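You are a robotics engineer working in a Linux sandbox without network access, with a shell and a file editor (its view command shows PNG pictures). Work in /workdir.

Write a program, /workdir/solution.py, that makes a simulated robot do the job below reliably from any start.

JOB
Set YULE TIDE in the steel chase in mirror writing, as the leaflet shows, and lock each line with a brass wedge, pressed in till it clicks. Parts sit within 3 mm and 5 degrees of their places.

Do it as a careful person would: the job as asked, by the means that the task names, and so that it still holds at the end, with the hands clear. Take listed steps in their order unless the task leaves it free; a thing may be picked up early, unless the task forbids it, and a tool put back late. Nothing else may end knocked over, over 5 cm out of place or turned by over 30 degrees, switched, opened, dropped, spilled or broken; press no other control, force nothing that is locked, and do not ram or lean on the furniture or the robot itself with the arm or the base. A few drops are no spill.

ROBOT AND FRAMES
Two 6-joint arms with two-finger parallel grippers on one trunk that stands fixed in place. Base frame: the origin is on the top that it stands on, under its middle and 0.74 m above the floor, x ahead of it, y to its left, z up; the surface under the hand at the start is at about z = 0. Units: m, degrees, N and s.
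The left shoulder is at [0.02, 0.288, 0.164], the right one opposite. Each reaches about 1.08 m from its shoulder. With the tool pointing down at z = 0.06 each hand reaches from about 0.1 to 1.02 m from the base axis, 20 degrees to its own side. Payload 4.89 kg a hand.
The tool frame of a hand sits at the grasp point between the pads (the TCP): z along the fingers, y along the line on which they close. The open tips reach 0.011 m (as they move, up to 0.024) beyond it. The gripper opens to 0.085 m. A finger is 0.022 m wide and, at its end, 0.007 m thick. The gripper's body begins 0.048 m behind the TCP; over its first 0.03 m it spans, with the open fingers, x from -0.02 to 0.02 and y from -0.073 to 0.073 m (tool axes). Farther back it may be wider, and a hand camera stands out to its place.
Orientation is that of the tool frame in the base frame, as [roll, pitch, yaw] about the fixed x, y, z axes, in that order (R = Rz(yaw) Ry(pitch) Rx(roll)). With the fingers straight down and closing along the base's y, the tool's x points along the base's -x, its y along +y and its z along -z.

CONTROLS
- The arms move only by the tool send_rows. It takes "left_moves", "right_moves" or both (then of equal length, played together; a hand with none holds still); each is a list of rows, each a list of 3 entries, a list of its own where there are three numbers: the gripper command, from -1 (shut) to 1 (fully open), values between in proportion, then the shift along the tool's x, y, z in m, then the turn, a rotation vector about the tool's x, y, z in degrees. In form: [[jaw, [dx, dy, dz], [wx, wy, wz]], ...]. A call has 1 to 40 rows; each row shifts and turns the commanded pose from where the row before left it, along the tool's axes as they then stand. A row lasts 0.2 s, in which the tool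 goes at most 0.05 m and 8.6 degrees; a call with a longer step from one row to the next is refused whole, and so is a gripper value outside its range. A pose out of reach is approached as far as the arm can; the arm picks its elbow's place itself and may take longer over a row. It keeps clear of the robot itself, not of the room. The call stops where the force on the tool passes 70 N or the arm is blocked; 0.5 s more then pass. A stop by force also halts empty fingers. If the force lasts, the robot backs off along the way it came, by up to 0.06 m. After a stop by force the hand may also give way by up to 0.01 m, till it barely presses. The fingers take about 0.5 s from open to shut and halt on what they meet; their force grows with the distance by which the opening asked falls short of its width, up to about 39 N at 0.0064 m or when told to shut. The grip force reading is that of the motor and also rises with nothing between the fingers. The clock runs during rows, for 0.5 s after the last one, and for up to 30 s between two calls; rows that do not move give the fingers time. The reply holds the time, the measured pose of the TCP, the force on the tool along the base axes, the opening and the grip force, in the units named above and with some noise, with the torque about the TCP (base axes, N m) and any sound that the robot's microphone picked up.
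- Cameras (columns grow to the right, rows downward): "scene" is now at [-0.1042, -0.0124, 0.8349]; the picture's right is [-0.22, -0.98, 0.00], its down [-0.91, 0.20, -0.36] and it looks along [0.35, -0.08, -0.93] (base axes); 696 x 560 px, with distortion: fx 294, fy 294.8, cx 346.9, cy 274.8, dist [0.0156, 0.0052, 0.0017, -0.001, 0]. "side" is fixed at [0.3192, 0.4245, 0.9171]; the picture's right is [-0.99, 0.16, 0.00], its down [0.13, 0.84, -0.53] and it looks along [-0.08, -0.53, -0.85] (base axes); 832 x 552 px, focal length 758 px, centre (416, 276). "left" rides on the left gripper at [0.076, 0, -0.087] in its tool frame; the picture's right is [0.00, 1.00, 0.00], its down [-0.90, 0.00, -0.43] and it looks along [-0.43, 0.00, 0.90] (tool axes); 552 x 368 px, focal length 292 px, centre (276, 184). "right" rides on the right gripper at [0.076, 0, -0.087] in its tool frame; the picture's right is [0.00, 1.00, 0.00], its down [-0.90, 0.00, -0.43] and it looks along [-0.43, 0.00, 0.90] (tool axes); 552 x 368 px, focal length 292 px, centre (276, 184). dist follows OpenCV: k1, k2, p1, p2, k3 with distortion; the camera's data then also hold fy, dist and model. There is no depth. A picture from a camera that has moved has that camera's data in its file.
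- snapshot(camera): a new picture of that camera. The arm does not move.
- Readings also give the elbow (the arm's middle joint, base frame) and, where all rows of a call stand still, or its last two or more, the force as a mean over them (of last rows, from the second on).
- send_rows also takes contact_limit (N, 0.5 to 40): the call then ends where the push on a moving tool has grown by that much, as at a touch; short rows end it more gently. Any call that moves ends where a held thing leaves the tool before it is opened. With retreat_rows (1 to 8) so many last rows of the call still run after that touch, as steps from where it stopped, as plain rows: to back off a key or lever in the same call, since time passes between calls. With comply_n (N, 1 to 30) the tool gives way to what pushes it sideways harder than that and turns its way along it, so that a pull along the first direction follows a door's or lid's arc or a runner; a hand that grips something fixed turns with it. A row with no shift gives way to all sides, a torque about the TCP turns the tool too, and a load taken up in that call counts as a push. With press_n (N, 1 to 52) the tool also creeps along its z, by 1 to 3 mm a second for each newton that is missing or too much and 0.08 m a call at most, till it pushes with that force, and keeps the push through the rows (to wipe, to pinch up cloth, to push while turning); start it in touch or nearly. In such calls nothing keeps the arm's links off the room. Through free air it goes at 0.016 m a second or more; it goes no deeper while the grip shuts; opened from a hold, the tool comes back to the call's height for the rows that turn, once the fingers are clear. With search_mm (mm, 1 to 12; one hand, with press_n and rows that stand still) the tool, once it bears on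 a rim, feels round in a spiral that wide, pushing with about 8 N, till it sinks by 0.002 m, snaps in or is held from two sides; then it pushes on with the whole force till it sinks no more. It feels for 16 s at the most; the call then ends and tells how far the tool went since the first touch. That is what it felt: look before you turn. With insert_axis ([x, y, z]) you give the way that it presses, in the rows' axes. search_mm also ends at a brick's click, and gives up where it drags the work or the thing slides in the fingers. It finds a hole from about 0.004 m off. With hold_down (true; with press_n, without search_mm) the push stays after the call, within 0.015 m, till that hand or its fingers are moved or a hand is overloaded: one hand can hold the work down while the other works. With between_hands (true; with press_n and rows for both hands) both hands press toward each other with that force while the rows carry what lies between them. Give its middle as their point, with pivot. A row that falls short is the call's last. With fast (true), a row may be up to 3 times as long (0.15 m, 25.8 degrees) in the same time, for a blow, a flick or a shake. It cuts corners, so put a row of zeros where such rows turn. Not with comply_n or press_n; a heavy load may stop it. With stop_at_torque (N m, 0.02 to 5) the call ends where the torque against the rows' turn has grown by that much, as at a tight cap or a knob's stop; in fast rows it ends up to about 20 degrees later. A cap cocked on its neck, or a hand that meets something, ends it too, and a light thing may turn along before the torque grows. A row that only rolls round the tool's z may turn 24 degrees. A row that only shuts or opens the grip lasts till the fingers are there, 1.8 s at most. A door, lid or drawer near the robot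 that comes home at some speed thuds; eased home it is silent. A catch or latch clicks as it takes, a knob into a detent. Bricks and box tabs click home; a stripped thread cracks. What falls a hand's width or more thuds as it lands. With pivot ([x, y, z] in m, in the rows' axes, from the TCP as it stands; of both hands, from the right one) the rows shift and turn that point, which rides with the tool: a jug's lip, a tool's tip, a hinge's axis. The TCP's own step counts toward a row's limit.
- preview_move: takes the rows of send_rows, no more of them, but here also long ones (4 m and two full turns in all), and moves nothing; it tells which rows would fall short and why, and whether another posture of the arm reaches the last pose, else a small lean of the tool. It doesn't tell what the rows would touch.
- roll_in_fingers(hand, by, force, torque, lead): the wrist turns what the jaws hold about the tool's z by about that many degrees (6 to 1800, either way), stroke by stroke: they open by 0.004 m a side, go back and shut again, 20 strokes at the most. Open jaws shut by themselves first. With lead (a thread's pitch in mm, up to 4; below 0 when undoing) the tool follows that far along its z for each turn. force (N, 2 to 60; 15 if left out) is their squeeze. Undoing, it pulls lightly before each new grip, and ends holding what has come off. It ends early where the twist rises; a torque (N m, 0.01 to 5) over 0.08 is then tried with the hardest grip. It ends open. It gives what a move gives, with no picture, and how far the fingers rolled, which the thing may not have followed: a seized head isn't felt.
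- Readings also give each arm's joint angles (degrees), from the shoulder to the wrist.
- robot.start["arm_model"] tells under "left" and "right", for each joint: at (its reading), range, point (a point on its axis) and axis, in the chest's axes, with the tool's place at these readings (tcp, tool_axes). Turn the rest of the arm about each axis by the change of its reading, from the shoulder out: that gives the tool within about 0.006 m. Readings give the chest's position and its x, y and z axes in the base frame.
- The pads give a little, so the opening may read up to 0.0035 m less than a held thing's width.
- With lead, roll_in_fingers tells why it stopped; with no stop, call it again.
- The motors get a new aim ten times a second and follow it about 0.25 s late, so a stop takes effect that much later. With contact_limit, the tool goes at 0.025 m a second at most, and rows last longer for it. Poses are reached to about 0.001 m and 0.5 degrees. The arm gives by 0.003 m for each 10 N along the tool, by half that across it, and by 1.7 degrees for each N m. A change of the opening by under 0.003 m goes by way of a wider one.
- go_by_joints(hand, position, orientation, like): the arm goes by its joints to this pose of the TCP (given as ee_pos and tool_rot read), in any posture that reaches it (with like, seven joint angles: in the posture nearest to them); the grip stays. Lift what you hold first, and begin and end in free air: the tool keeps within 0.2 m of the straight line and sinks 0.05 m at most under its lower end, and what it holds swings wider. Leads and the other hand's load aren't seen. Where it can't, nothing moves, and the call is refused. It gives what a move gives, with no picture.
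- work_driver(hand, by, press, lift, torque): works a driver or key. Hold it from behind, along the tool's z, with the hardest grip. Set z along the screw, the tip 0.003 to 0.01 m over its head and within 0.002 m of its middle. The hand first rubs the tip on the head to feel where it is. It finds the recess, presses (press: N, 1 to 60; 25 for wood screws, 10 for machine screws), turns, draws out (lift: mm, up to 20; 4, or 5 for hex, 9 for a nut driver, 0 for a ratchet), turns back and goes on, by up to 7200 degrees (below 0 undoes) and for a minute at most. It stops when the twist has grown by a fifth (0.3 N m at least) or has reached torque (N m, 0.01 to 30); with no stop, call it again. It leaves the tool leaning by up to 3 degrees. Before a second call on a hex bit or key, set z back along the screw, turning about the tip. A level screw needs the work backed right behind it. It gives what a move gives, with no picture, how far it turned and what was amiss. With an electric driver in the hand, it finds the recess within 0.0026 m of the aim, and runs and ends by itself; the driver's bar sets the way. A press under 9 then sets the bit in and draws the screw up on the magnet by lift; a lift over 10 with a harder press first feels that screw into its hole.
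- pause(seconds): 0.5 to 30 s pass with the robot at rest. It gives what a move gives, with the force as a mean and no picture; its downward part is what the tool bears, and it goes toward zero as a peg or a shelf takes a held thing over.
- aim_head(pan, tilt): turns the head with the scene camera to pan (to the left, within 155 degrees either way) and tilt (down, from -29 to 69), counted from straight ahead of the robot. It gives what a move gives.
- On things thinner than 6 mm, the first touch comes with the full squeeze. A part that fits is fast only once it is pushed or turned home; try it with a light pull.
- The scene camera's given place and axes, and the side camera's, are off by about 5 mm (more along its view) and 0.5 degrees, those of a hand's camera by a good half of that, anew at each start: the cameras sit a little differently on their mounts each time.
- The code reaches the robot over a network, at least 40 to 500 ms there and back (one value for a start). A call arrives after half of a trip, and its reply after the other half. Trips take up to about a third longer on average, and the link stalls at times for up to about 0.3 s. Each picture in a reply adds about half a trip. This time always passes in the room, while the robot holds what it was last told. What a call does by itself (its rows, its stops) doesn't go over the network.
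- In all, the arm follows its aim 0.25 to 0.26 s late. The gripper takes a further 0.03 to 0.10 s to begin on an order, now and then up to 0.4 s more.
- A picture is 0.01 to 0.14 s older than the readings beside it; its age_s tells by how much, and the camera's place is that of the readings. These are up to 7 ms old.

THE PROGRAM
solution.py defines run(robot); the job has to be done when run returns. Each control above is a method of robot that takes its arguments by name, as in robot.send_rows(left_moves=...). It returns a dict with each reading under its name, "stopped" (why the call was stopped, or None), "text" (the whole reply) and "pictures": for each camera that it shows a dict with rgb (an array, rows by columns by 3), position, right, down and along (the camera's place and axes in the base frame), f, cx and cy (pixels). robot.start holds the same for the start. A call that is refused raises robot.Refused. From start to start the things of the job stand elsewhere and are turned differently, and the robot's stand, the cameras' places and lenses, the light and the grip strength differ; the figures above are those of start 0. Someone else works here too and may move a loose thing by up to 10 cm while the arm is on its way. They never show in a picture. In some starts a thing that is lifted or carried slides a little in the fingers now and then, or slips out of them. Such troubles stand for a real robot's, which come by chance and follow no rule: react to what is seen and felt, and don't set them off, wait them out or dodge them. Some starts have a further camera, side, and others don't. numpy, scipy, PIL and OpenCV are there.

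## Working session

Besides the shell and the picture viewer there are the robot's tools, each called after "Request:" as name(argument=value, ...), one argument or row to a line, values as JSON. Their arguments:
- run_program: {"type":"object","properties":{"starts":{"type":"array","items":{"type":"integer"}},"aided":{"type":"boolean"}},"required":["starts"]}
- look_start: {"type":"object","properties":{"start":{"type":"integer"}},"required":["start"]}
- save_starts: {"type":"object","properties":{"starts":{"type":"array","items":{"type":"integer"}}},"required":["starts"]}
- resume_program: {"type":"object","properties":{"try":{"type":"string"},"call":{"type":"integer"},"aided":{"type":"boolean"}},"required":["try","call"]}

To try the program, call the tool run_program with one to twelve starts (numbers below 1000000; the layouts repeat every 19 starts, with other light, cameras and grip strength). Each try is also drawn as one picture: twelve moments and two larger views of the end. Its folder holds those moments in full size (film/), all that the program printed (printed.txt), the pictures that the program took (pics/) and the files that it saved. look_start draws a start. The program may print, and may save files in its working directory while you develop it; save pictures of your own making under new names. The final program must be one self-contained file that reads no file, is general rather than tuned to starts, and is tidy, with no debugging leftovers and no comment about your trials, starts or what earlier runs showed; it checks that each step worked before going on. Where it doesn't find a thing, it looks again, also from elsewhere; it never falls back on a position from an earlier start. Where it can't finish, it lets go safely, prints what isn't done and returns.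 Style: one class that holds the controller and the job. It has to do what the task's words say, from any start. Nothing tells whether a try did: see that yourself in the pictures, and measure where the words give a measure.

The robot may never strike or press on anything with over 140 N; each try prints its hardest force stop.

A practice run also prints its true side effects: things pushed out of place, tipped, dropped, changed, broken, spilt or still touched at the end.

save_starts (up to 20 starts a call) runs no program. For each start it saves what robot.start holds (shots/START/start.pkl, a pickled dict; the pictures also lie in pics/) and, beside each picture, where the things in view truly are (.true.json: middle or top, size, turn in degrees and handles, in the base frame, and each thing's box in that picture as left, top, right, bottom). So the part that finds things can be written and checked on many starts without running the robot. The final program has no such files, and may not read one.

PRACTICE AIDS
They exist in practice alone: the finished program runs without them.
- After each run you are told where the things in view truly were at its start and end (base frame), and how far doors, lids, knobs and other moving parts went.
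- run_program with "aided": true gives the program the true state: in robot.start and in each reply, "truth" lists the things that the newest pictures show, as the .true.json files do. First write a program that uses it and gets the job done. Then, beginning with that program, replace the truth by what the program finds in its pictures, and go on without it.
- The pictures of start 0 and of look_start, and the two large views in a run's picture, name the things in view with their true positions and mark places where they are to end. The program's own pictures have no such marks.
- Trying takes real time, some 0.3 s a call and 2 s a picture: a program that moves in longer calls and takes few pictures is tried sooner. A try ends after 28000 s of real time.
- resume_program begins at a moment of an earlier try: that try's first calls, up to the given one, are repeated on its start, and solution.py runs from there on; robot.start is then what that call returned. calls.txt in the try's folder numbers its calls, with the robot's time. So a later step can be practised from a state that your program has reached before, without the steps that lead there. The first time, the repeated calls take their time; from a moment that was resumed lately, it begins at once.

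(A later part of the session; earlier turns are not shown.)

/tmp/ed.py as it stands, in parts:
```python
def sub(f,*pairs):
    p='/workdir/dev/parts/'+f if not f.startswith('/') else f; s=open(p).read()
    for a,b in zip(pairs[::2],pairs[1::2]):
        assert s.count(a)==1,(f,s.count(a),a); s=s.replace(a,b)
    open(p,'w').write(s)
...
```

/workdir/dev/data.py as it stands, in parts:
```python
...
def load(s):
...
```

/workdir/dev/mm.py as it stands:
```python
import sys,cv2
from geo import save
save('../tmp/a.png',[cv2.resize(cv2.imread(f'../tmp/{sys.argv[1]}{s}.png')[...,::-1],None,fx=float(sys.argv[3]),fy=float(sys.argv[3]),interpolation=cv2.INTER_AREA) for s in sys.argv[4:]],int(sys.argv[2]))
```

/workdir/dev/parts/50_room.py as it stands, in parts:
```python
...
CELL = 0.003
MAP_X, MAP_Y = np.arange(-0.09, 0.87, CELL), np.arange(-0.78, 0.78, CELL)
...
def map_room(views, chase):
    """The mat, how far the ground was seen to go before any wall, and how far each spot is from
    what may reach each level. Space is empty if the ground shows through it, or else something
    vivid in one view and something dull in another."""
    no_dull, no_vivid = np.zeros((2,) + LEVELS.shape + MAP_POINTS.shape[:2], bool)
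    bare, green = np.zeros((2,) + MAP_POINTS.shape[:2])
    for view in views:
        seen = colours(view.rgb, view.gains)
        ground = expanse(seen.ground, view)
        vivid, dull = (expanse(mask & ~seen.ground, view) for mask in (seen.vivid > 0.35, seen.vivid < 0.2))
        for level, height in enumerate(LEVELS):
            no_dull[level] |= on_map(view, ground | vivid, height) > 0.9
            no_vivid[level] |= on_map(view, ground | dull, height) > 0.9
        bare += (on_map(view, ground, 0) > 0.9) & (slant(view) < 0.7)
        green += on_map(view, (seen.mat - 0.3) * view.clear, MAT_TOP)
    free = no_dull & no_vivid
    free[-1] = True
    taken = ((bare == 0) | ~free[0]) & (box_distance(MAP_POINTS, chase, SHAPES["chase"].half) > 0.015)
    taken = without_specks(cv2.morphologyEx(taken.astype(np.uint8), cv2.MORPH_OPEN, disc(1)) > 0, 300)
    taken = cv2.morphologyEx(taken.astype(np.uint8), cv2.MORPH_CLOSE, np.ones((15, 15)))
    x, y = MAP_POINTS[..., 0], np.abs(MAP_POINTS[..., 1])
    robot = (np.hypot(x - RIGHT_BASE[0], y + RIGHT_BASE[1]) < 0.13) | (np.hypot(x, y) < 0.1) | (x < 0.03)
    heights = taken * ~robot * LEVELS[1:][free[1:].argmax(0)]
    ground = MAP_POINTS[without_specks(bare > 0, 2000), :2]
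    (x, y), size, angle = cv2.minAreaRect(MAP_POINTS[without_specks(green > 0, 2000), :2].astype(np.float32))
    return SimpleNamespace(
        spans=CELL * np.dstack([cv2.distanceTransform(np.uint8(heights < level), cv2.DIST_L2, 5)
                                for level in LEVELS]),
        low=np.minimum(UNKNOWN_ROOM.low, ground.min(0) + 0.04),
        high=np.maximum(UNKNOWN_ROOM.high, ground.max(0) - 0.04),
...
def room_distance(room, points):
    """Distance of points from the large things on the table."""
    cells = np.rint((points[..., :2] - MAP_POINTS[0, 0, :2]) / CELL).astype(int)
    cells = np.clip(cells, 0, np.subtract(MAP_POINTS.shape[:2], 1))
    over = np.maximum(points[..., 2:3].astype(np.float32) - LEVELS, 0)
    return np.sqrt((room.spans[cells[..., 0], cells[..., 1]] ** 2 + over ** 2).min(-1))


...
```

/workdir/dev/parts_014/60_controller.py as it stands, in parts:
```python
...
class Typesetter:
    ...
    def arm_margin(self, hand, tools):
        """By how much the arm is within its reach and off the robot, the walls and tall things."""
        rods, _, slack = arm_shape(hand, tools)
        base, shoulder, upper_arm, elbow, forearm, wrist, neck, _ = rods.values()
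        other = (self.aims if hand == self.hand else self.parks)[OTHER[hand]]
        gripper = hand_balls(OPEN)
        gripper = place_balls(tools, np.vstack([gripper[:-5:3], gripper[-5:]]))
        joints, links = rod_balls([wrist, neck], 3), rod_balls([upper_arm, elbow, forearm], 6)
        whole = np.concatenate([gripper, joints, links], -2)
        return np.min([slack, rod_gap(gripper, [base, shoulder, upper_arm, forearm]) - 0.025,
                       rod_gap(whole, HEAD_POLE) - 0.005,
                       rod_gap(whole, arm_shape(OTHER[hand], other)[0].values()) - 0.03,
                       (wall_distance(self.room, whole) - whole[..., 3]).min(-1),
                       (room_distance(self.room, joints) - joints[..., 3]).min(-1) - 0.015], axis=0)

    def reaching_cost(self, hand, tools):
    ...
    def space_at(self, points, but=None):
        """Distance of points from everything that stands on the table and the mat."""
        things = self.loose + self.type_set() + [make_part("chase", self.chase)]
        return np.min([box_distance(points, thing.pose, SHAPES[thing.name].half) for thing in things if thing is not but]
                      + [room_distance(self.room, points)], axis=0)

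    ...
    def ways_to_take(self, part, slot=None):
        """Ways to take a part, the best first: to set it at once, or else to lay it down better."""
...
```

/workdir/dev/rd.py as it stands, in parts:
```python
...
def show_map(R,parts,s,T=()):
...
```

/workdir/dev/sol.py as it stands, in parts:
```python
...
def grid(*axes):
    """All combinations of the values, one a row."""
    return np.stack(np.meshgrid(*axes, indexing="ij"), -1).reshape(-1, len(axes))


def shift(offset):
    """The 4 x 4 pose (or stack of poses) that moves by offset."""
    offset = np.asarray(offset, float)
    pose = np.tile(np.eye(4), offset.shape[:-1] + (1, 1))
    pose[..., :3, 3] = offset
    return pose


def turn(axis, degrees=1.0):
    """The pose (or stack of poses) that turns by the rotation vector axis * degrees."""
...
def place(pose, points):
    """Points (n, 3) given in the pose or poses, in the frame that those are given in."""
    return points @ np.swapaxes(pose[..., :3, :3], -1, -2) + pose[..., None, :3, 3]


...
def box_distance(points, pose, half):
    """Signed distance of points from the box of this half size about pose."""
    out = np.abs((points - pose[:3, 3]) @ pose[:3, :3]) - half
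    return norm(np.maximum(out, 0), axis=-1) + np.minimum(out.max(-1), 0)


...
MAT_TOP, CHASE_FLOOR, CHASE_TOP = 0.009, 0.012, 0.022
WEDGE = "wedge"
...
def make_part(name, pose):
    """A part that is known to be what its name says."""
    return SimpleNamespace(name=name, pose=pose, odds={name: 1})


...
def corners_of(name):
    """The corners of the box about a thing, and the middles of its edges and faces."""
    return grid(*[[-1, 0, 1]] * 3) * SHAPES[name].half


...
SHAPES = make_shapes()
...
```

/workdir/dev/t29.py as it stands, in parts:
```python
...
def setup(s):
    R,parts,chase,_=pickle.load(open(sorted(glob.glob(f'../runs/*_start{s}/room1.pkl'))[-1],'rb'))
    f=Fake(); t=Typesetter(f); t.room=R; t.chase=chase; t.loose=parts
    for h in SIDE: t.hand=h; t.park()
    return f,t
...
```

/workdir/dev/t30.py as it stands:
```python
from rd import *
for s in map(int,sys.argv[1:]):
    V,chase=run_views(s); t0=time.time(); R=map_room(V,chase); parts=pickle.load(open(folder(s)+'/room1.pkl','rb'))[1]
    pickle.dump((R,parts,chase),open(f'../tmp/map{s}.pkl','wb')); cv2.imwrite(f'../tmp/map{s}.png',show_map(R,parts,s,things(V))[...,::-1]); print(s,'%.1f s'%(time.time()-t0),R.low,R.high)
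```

View /workdir/tmp/a.png

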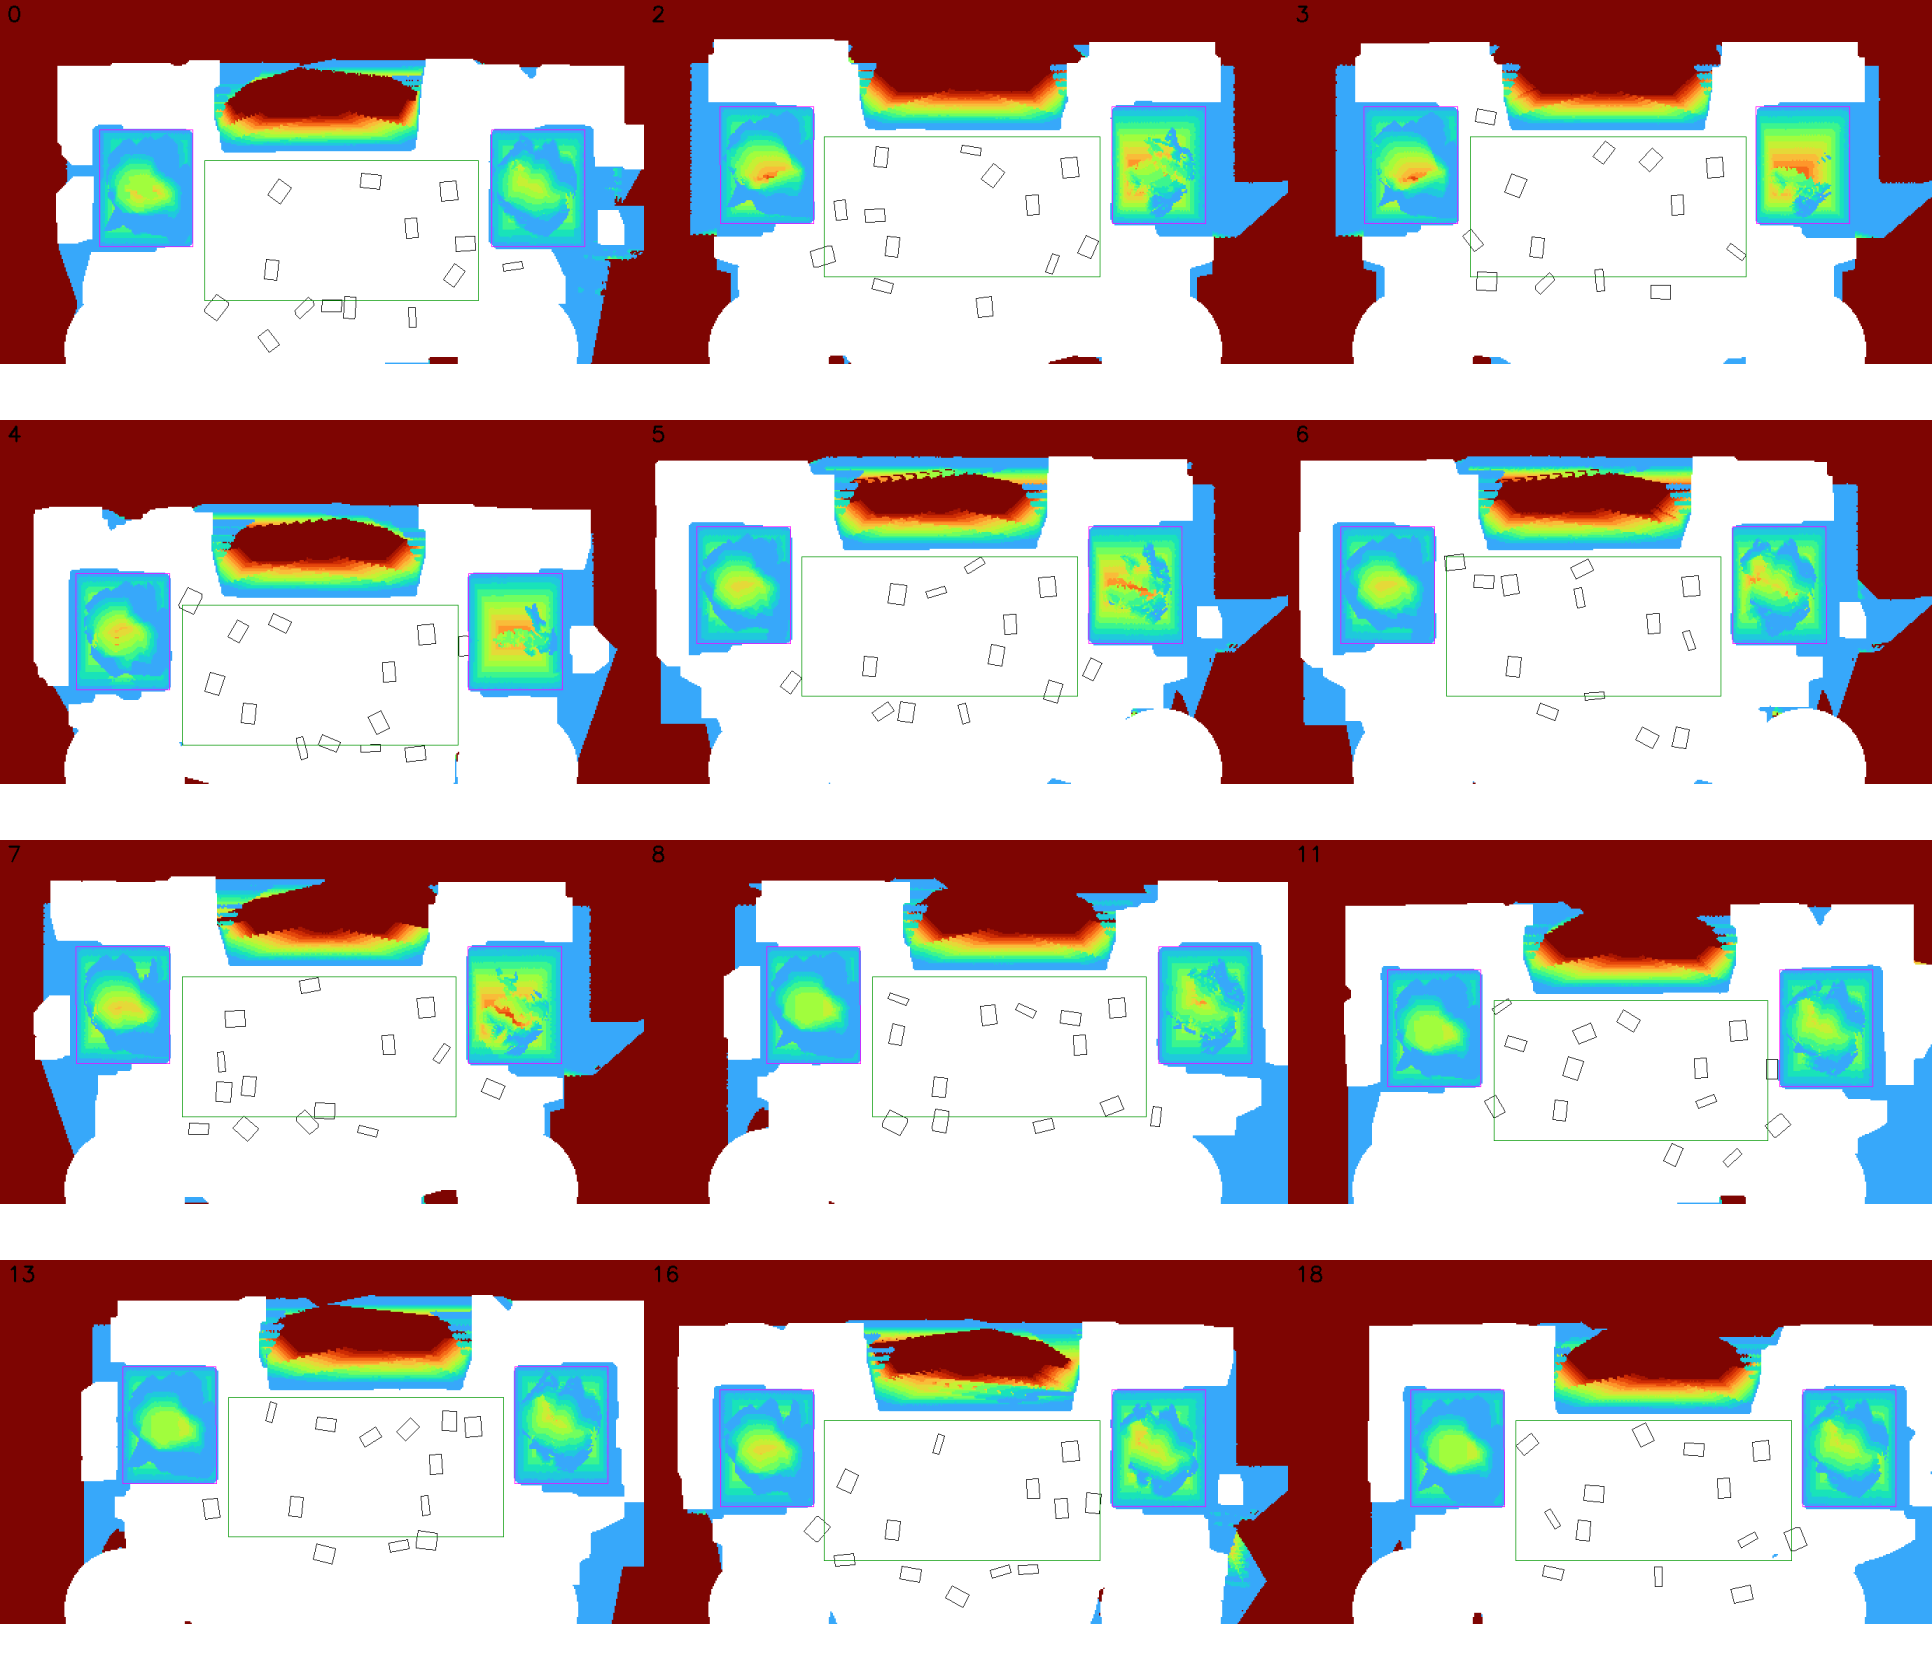

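```bash
cd /workdir/dev; cat > e2.py <<'E'
from ed import *
sub('50_room.py','(seen.vivid > 0.35, seen.vivid < 0.2)','(seen.vivid > 0.26, seen.vivid < 0.18)',
'< 0.13) | (np.hypot(x, y) < 0.1) | (x < 0.03)','< 0.16) | (np.hypot(x, y) < 0.1) | (x < 0.07)')
sub('60_controller.py','''        whole = np.concatenate([gripper, joints, links], -2)
''','''        whole = np.concatenate([gripper, joints, links], -2)
        knuckle = joints[..., :3, :3]
''','''                       (room_distance(self.room, joints) - joints[..., 3]).min(-1) - 0.015], axis=0)
''','''                       (room_distance(self.room, joints) - joints[..., 3]).min(-1) - 0.015,
                       np.minimum(room_distance(self.room, knuckle), knuckle[..., 2] - 0.04).min(-1) - 0.085], axis=0)
''')
sub('t29.py'.replace('t29','/workdir/dev/t29'),"R,parts,chase,_=pickle.load(open(sorted(glob.glob(f'../runs/*_start{s}/room1.pkl'))[-1],'rb'))","R,parts,chase=pickle.load(open(f'../tmp/map{s}.pkl','rb'))")
E
python e2.py && ./build.sh; ./all.sh t30.py 0 2 3 4 5 6 7 8 11 13 16 18 >/dev/null; python mm.py map 4 0.45 0 2 3 4 5 6 7 8 11 13 16 18
cat > t31.py <<'E'
# coverage: for which part poses is there a way to take it
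from t29 import *
from rd import show_map
for s in map(int,sys.argv[1:]):
    f,t=setup(s); rng=np.random.default_rng(s); c=t.chase[:3,3]; res=[]; t0=time.time(); t.loose=[]
    while len(res)<110:
        name=rng.choice(list('YULETID')+[WEDGE]*2); p=c+[rng.uniform(-0.22,0.25),rng.choice([-1,1])*rng.uniform(0.2,0.38),0]
        if min(np.hypot(p[0]-0.06,abs(p[1])-0.42)-0.14,p[0]-0.07)<0: continue
        e=box_distance(p,t.room.mat.pose,t.room.mat.half+Z); pose=shift(p+Z*(SHAPES[name].half[2]+(MAT_TOP if e<0.02 else 0)))@turn(Z,rng.uniform(0,360))
        if t.space_at(place(pose,corners_of(name))).min()<0.004: continue
        part=make_part(name,pose); t.loose=[part]; slot=[q for q in t.slots if q.name==name][0]
        w=next(t.ways_to_take(part,slot),None); res.append((part,w)); t.loose=[]
    im=show_map(t.room,[],s)
    for p,w in res:
        q=place(p.pose,grid([-1,1],[-1,1],[0])*SHAPES[p.name].half); q=np.int32(np.round((q[:,1::-1]-[MAP_Y[0],MAP_X[0]])/CELL*2+0.5)); q=np.int32([len(MAP_Y)*2-1-60,len(MAP_X)*2-1-40]-q)
        cv2.polylines(im,[cv2.convexHull(q)],True,(255,0,0) if w is None else (0,170,0) if w.cost<10 else (150,150,150),2 if w is None else 1)
    cv2.imwrite(f'../tmp/cov{s}.png',im[...,::-1]); print(s,'no way',sum(w is None for p,w in res),'of',len(res),'%.0f s'%(time.time()-t0)); pickle.dump([p for p,w in res if w is None],open(f'../tmp/noway{s}.pkl','wb'))
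E
cp ../tmp/a.png ../tmp/b.png; ./all.sh t31.py 0 4 7 8 16 5;  python mm.py cov 2 0.9 0 4 7 8 16 5
```

```text
1366 sol.py
0 no way 5 of 110 54 s
7 no way 1 of 110 47 s
16 no way 2 of 110 46 s
4 no way 6 of 110 53 s
8 no way 0 of 110 26 s
5 no way 0 of 110 31 s
```

View /workdir/tmp/a.png

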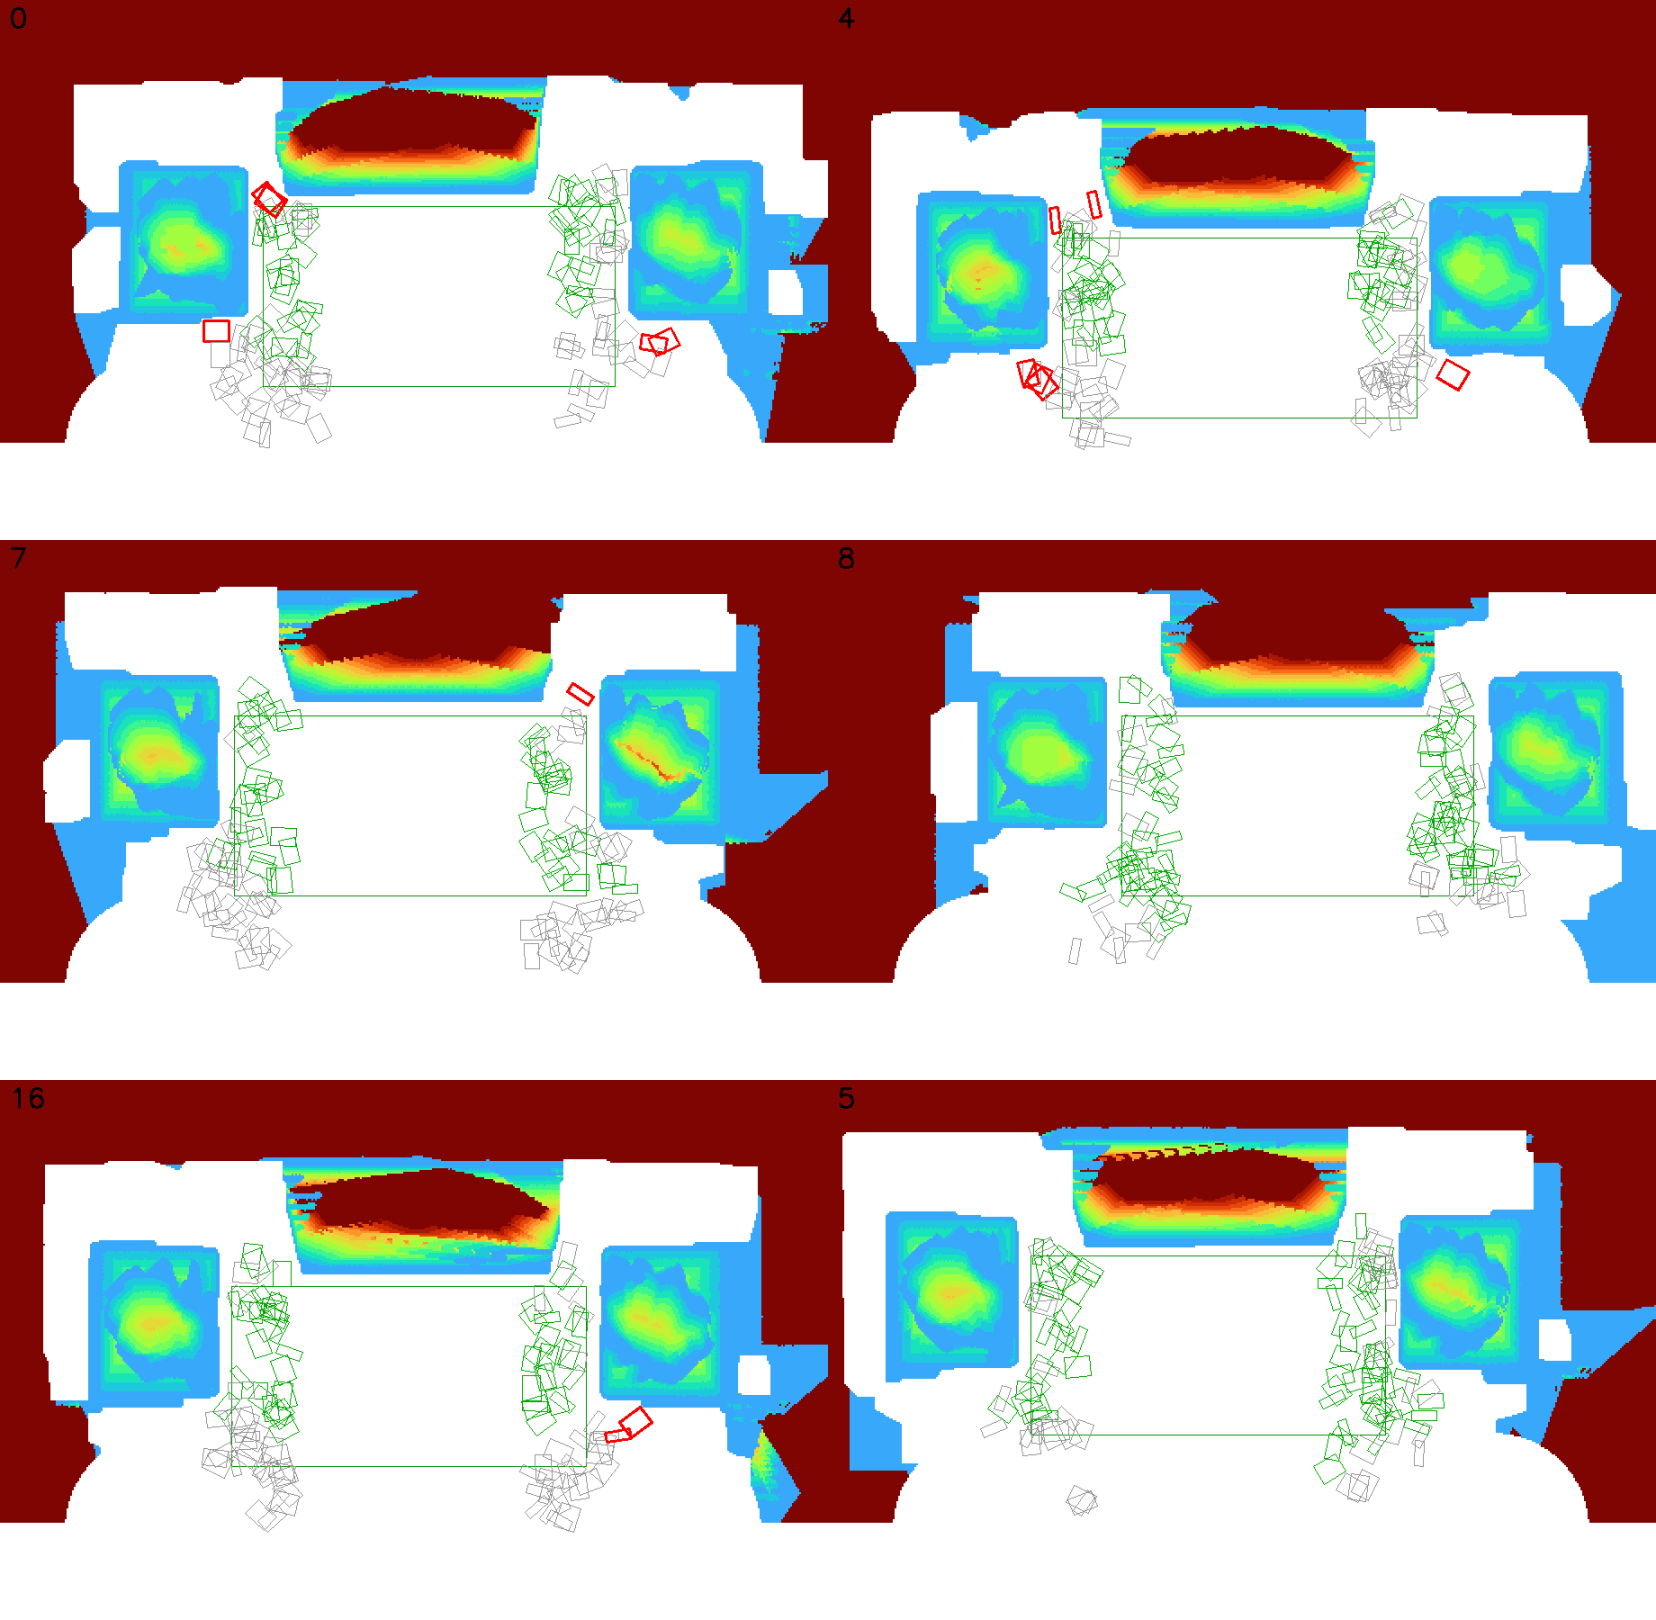

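```bash
cd /workdir/dev; ls; ls parts; wc -l parts/*; cat build.sh
```

```text
__pycache__
all.sh
base.py
build.sh
collect.py
data.py
devrun.py
e1.py
e2.py
ed.py
geo.py
kin.py
lib.py
logged.py
m.py
mm.py
mont.py
old
parts
parts_014
rd.py
sol.py
sol_014.py
summ.py
t1.py
t10.py
t11.py
t12.py
t13.py
t14.py
t15.py
t16.py
t17.py
t18.py
t2.py
t20.py
t21.py
t22.py
t23.py
t24.py
t25.py
t26.py
t27.py
t28.py
t29.py
t3.py
t30.py
t31.py
t4.py
t5.py
t6.py
t7.py
t8.py
t9.py
v1.py
00_head.py
10_geometry.py
20_robot.py
30_shapes.py
40_vision.py
50_room.py
55_grasps.py
60_controller.py
   11 parts/00_head.py
  112 parts/10_geometry.py
   78 parts/20_robot.py
  113 parts/30_shapes.py
  256 parts/40_vision.py
  151 parts/50_room.py
   62 parts/55_grasps.py
  583 parts/60_controller.py
 1366 total
#!/bin/bash
cd /workdir/dev; cat parts/[0-9]*.py > sol.py; python -m py_compile sol.py && wc -l sol.py
```

```bash
cd /workdir/dev; cat parts/0*.py parts/1*.py parts/2*.py
```

```text
"""Sets YULE TIDE in the chase in mirror writing and locks each line with a brass wedge."""

import re
from itertools import islice, product
from types import SimpleNamespace

import cv2
import numpy as np
from numpy.linalg import inv, norm
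from scipy.optimize import least_squares
from scipy.spatial.transform import Rotation
# ---------------------------------------------------------------- geometry

X, Y, Z = np.eye(3)


def unit(v):
    return v / np.maximum(norm(v, axis=-1, keepdims=True), 1e-12)


def dot(a, b):
    return (a * b).sum(-1)


def grid(*axes):
    """All combinations of the values, one a row."""
    return np.stack(np.meshgrid(*axes, indexing="ij"), -1).reshape(-1, len(axes))


def shift(offset):
    """The 4 x 4 pose (or stack of poses) that moves by offset."""
    offset = np.asarray(offset, float)
    pose = np.tile(np.eye(4), offset.shape[:-1] + (1, 1))
    pose[..., :3, 3] = offset
    return pose


def turn(axis, degrees=1.0):
    """The pose (or stack of poses) that turns by the rotation vector axis * degrees."""
    vector = np.asarray(axis, float) * np.asarray(degrees, float)[..., None]
    pose = shift(np.zeros(vector.shape))
    matrices = Rotation.from_rotvec(vector.reshape(-1, 3), degrees=True).as_matrix()
    pose[..., :3, :3] = matrices.reshape(vector.shape + (3,))
    return pose


def frame(x, y, z, origin=(0, 0, 0)):
    pose = shift(origin)
    pose[:3, :3] = Rotation.from_matrix(np.column_stack([x, y, z])).as_matrix()
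    return pose


def swing(a, b):
    """The shortest rotation vector, in degrees, that takes direction a to direction b."""
    axis = np.cross(a, b)
    return unit(axis) * np.degrees(np.arctan2(norm(axis), a @ b))


def rotation_of(pose):
    return Rotation.from_matrix(pose[..., :3, :3]).as_rotvec(degrees=True)


def tilt_of(pose):
    """The angle between the pose's z axis and straight up."""
    return np.degrees(np.arccos(np.clip(pose[..., 2, 2], -1, 1)))


def difference(a, b):
    """How far two poses are apart, in m and in degrees."""
    return norm(a[..., :3, 3] - b[..., :3, 3], axis=-1), norm(rotation_of(inv(a) @ b), axis=-1)


def place(pose, points):
    """Points (n, 3) given in the pose or poses, in the frame that those are given in."""
    return points @ np.swapaxes(pose[..., :3, :3], -1, -2) + pose[..., None, :3, 3]


def place_balls(pose, balls):
    """Likewise for balls (x, y, z, radius)."""
    middles = place(pose, balls[:, :3])
    return np.concatenate([middles, 0 * middles[..., :1] + balls[:, 3:]], -1)


def pointing_down(yaw, pitch=0.0):
    """A tool whose camera faces along yaw; a negative pitch makes the camera look steeper."""
    return turn(Z, yaw) @ turn(Y, 180.0 - np.asarray(pitch, float))


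def glide(start, goal, step=0.03, long_way=False):
    """Poses along the straight line from start to goal, no more than a row apart."""
    lean = swing(start[:3, 2], goal[:3, 2])
    roll = rotation_of(inv(turn(lean) @ start) @ goal)[2]
    if long_way:
        roll -= np.copysign(360, roll)
    line = goal[:3, 3] - start[:3, 3]
    rows = max(norm(line) / step, np.hypot(norm(lean), roll) / 7, 1)
    share = np.linspace(0, 1, int(np.ceil(rows)) + 1)[1:]
    poses = turn(lean, share) @ start @ turn(Z, roll * share)
    poses[:, :3, 3] = start[:3, 3] + share[:, None] * line
    return poses


def box_distance(points, pose, half):
    """Signed distance of points from the box of this half size about pose."""
    out = np.abs((points - pose[:3, 3]) @ pose[:3, :3]) - half
    return norm(np.maximum(out, 0), axis=-1) + np.minimum(out.max(-1), 0)


def rod_balls(rods, count=6):
    """Balls (..., n, 4) that fill rods (a, b, radius)."""
    middles = [np.linspace(*np.broadcast_arrays(a, b), count, axis=-2) for a, b, _ in rods]
    return np.concatenate([np.concatenate([m, 0 * m[..., :1] + rod[2]], -1)
                           for m, rod in zip(middles, rods)], -2)


def rod_gap(balls, rods):
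    """The least gap between balls (..., n, 4) and rods."""
    gaps = []
    for a, b, radius in rods:
        along, offset = np.subtract(b, a)[..., None, :], balls[..., :3] - np.array(a)[..., None, :]
        share = np.clip(dot(offset, along) / dot(along, along), 0, 1)
        gaps.append(norm(offset - share[..., None] * along, axis=-1) - balls[..., 3] - radius)
    return np.min(gaps, axis=(0, -1))
# ---------------------------------------------------------------- the robot's own shape

SIDE = {"left": 1, "right": -1}
OTHER = {"left": "right", "right": "left"}
OPEN = 0.085
RIGHT_BASE = np.array([0.06, -0.42, 0.164])
CAMERA = frame((0, 1, 0), (-0.903, 0, -0.43), (-0.43, 0, 0.903), (0.076, 0, -0.087))
HEAD_POLE = [((0, 0, 0), (0, 0, 0.06), 0.05), ((-0.08, 0, 0.08), (0.045, 0, 0.08), 0.022),
             ((0, 0, 0.08), (-0.12, 0, 0.85), 0.015)]


def tip_reach(opening):
    """How far the fingertips stand out beyond the TCP."""
    return np.sqrt(0.0575 ** 2 - (0.037 - (OPEN - opening) / 2) ** 2) - 0.033


def finger_balls(opening):
    """Balls (x, y, z, radius) in the tool frame that fill the finger on the +y side."""
    pad = grid([-0.007, 0, 0.007], [0.004], -np.arange(0.004, 0.035, 0.006), [0.004])
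    corners = grid([-0.011, 0, 0.011], [0, 0.0075], [0], [0])
    back = grid([-0.007, 0.007], [0.009], [-0.027, -0.037], [0.007])
    joints = np.vstack([grid([-0.012, 0, 0.012], [0.006], [-0.047], [0.008]),
                        grid([-0.005, 0.005], [0.022], [-0.05], [0.01])])
    return np.vstack([pad, corners, back, joints]) + [0, opening / 2, tip_reach(opening), 0]


def hand_balls(opening):
    """Balls in the tool frame that fill the fingers, the gripper's body and its camera."""
    links = np.vstack([grid([-0.007, 0.007], [0.01, 0.03], [-0.06], [0.013]),
                       grid([0], [0.047 + opening / 8], [-0.055, -0.07, -0.088], [0.015]),
                       grid([-0.02, 0.02], [0.02], [-0.1], [0.02])])
    half = np.vstack([finger_balls(opening), links])
    middle = [(0, 0, -0.13, 0.042), (0, 0, -0.17, 0.042), (0, 0, -0.21, 0.045),
              (0.055, 0, -0.11, 0.02), (0.085, 0, -0.105, 0.026)]
    return np.vstack([half, half * [1, -1, 1, 1], middle])


def arm_shape(hand, tools):
    """The arm's links as rods (a, b, radius) at these tool poses, the last joint's angle,
    and how well the arm's usual posture reaches them (below 0: it doesn't)."""
    mirror = np.array([1, -SIDE[hand], 1])
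    x, z, tcp = (tools[..., :3, column] * mirror for column in (0, 2, 3))
    base = RIGHT_BASE + 0 * tcp
    wrist = tcp - 0.242 * z
    to_wrist = wrist - base
    radius = np.hypot(to_wrist[..., 0], to_wrist[..., 1])
    pan = np.arctan2(to_wrist[..., 1], to_wrist[..., 0]) - np.arcsin(np.minimum(0.134 / radius, 1))
    ahead = np.stack([np.cos(pan), np.sin(pan), 0 * pan], -1)
    across = np.cross(Z, ahead)
    neck = unit(np.cross(z, across))
    end = to_wrist - 0.1 * neck - 0.134 * across
    bend = (dot(end, end) - 0.425 ** 2 - 0.392 ** 2) / (2 * 0.425 * 0.392)
    angle = np.arccos(np.clip(bend, -1, 1))
    lift = (np.arctan2(dot(end, ahead), end[..., 2])
            - np.arctan2(0.392 * np.sin(angle), 0.425 + 0.392 * np.cos(angle)))[..., None]
    elbow = base + 0.425 * (np.sin(lift) * ahead + np.cos(lift) * Z)
    roll = np.degrees(np.arctan2(dot(np.cross(neck, -x), z), -dot(x, neck)))
    rods = {"base": (base * [1, 1, 0], base, 0.065),
            "shoulder": (base, base + 0.158 * across, 0.06),
            "upper arm": (base + 0.138 * across, elbow + 0.138 * across, 0.05),
            "elbow": (elbow + 0.138 * across, elbow, 0.058),
            "forearm": (elbow, base + end, 0.04),
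            "wrist": (base + end - 0.015 * across, wrist - 0.1 * neck, 0.042),
            "neck": (wrist - 0.1 * neck, wrist, 0.042),
            "hand": (wrist - 0.02 * z, tcp, 0.045)}
    slack = np.min([radius - 0.16, bend + 0.925, (0.93 - bend) / 5, (168 - np.abs(roll)) / 500,
                    (0.9 - np.abs(dot(z, across))) / 5], axis=0)
    return {name: (a * mirror, b * mirror, r) for name, (a, b, r) in rods.items()}, roll, slack


def robot_balls(tools, openings, eye):
    """Balls that fill all of the robot that the camera of one hand may see."""
    balls = [rod_balls(HEAD_POLE, 30)]
    for hand, tool in tools.items():
        *rods, _ = arm_shape(hand, tool)[0].values()
        balls += [rod_balls(rods, 12),
                  place_balls(tool, hand_balls(openings[hand])[:-5 if hand == eye else None])]
    return np.vstack(balls)
```

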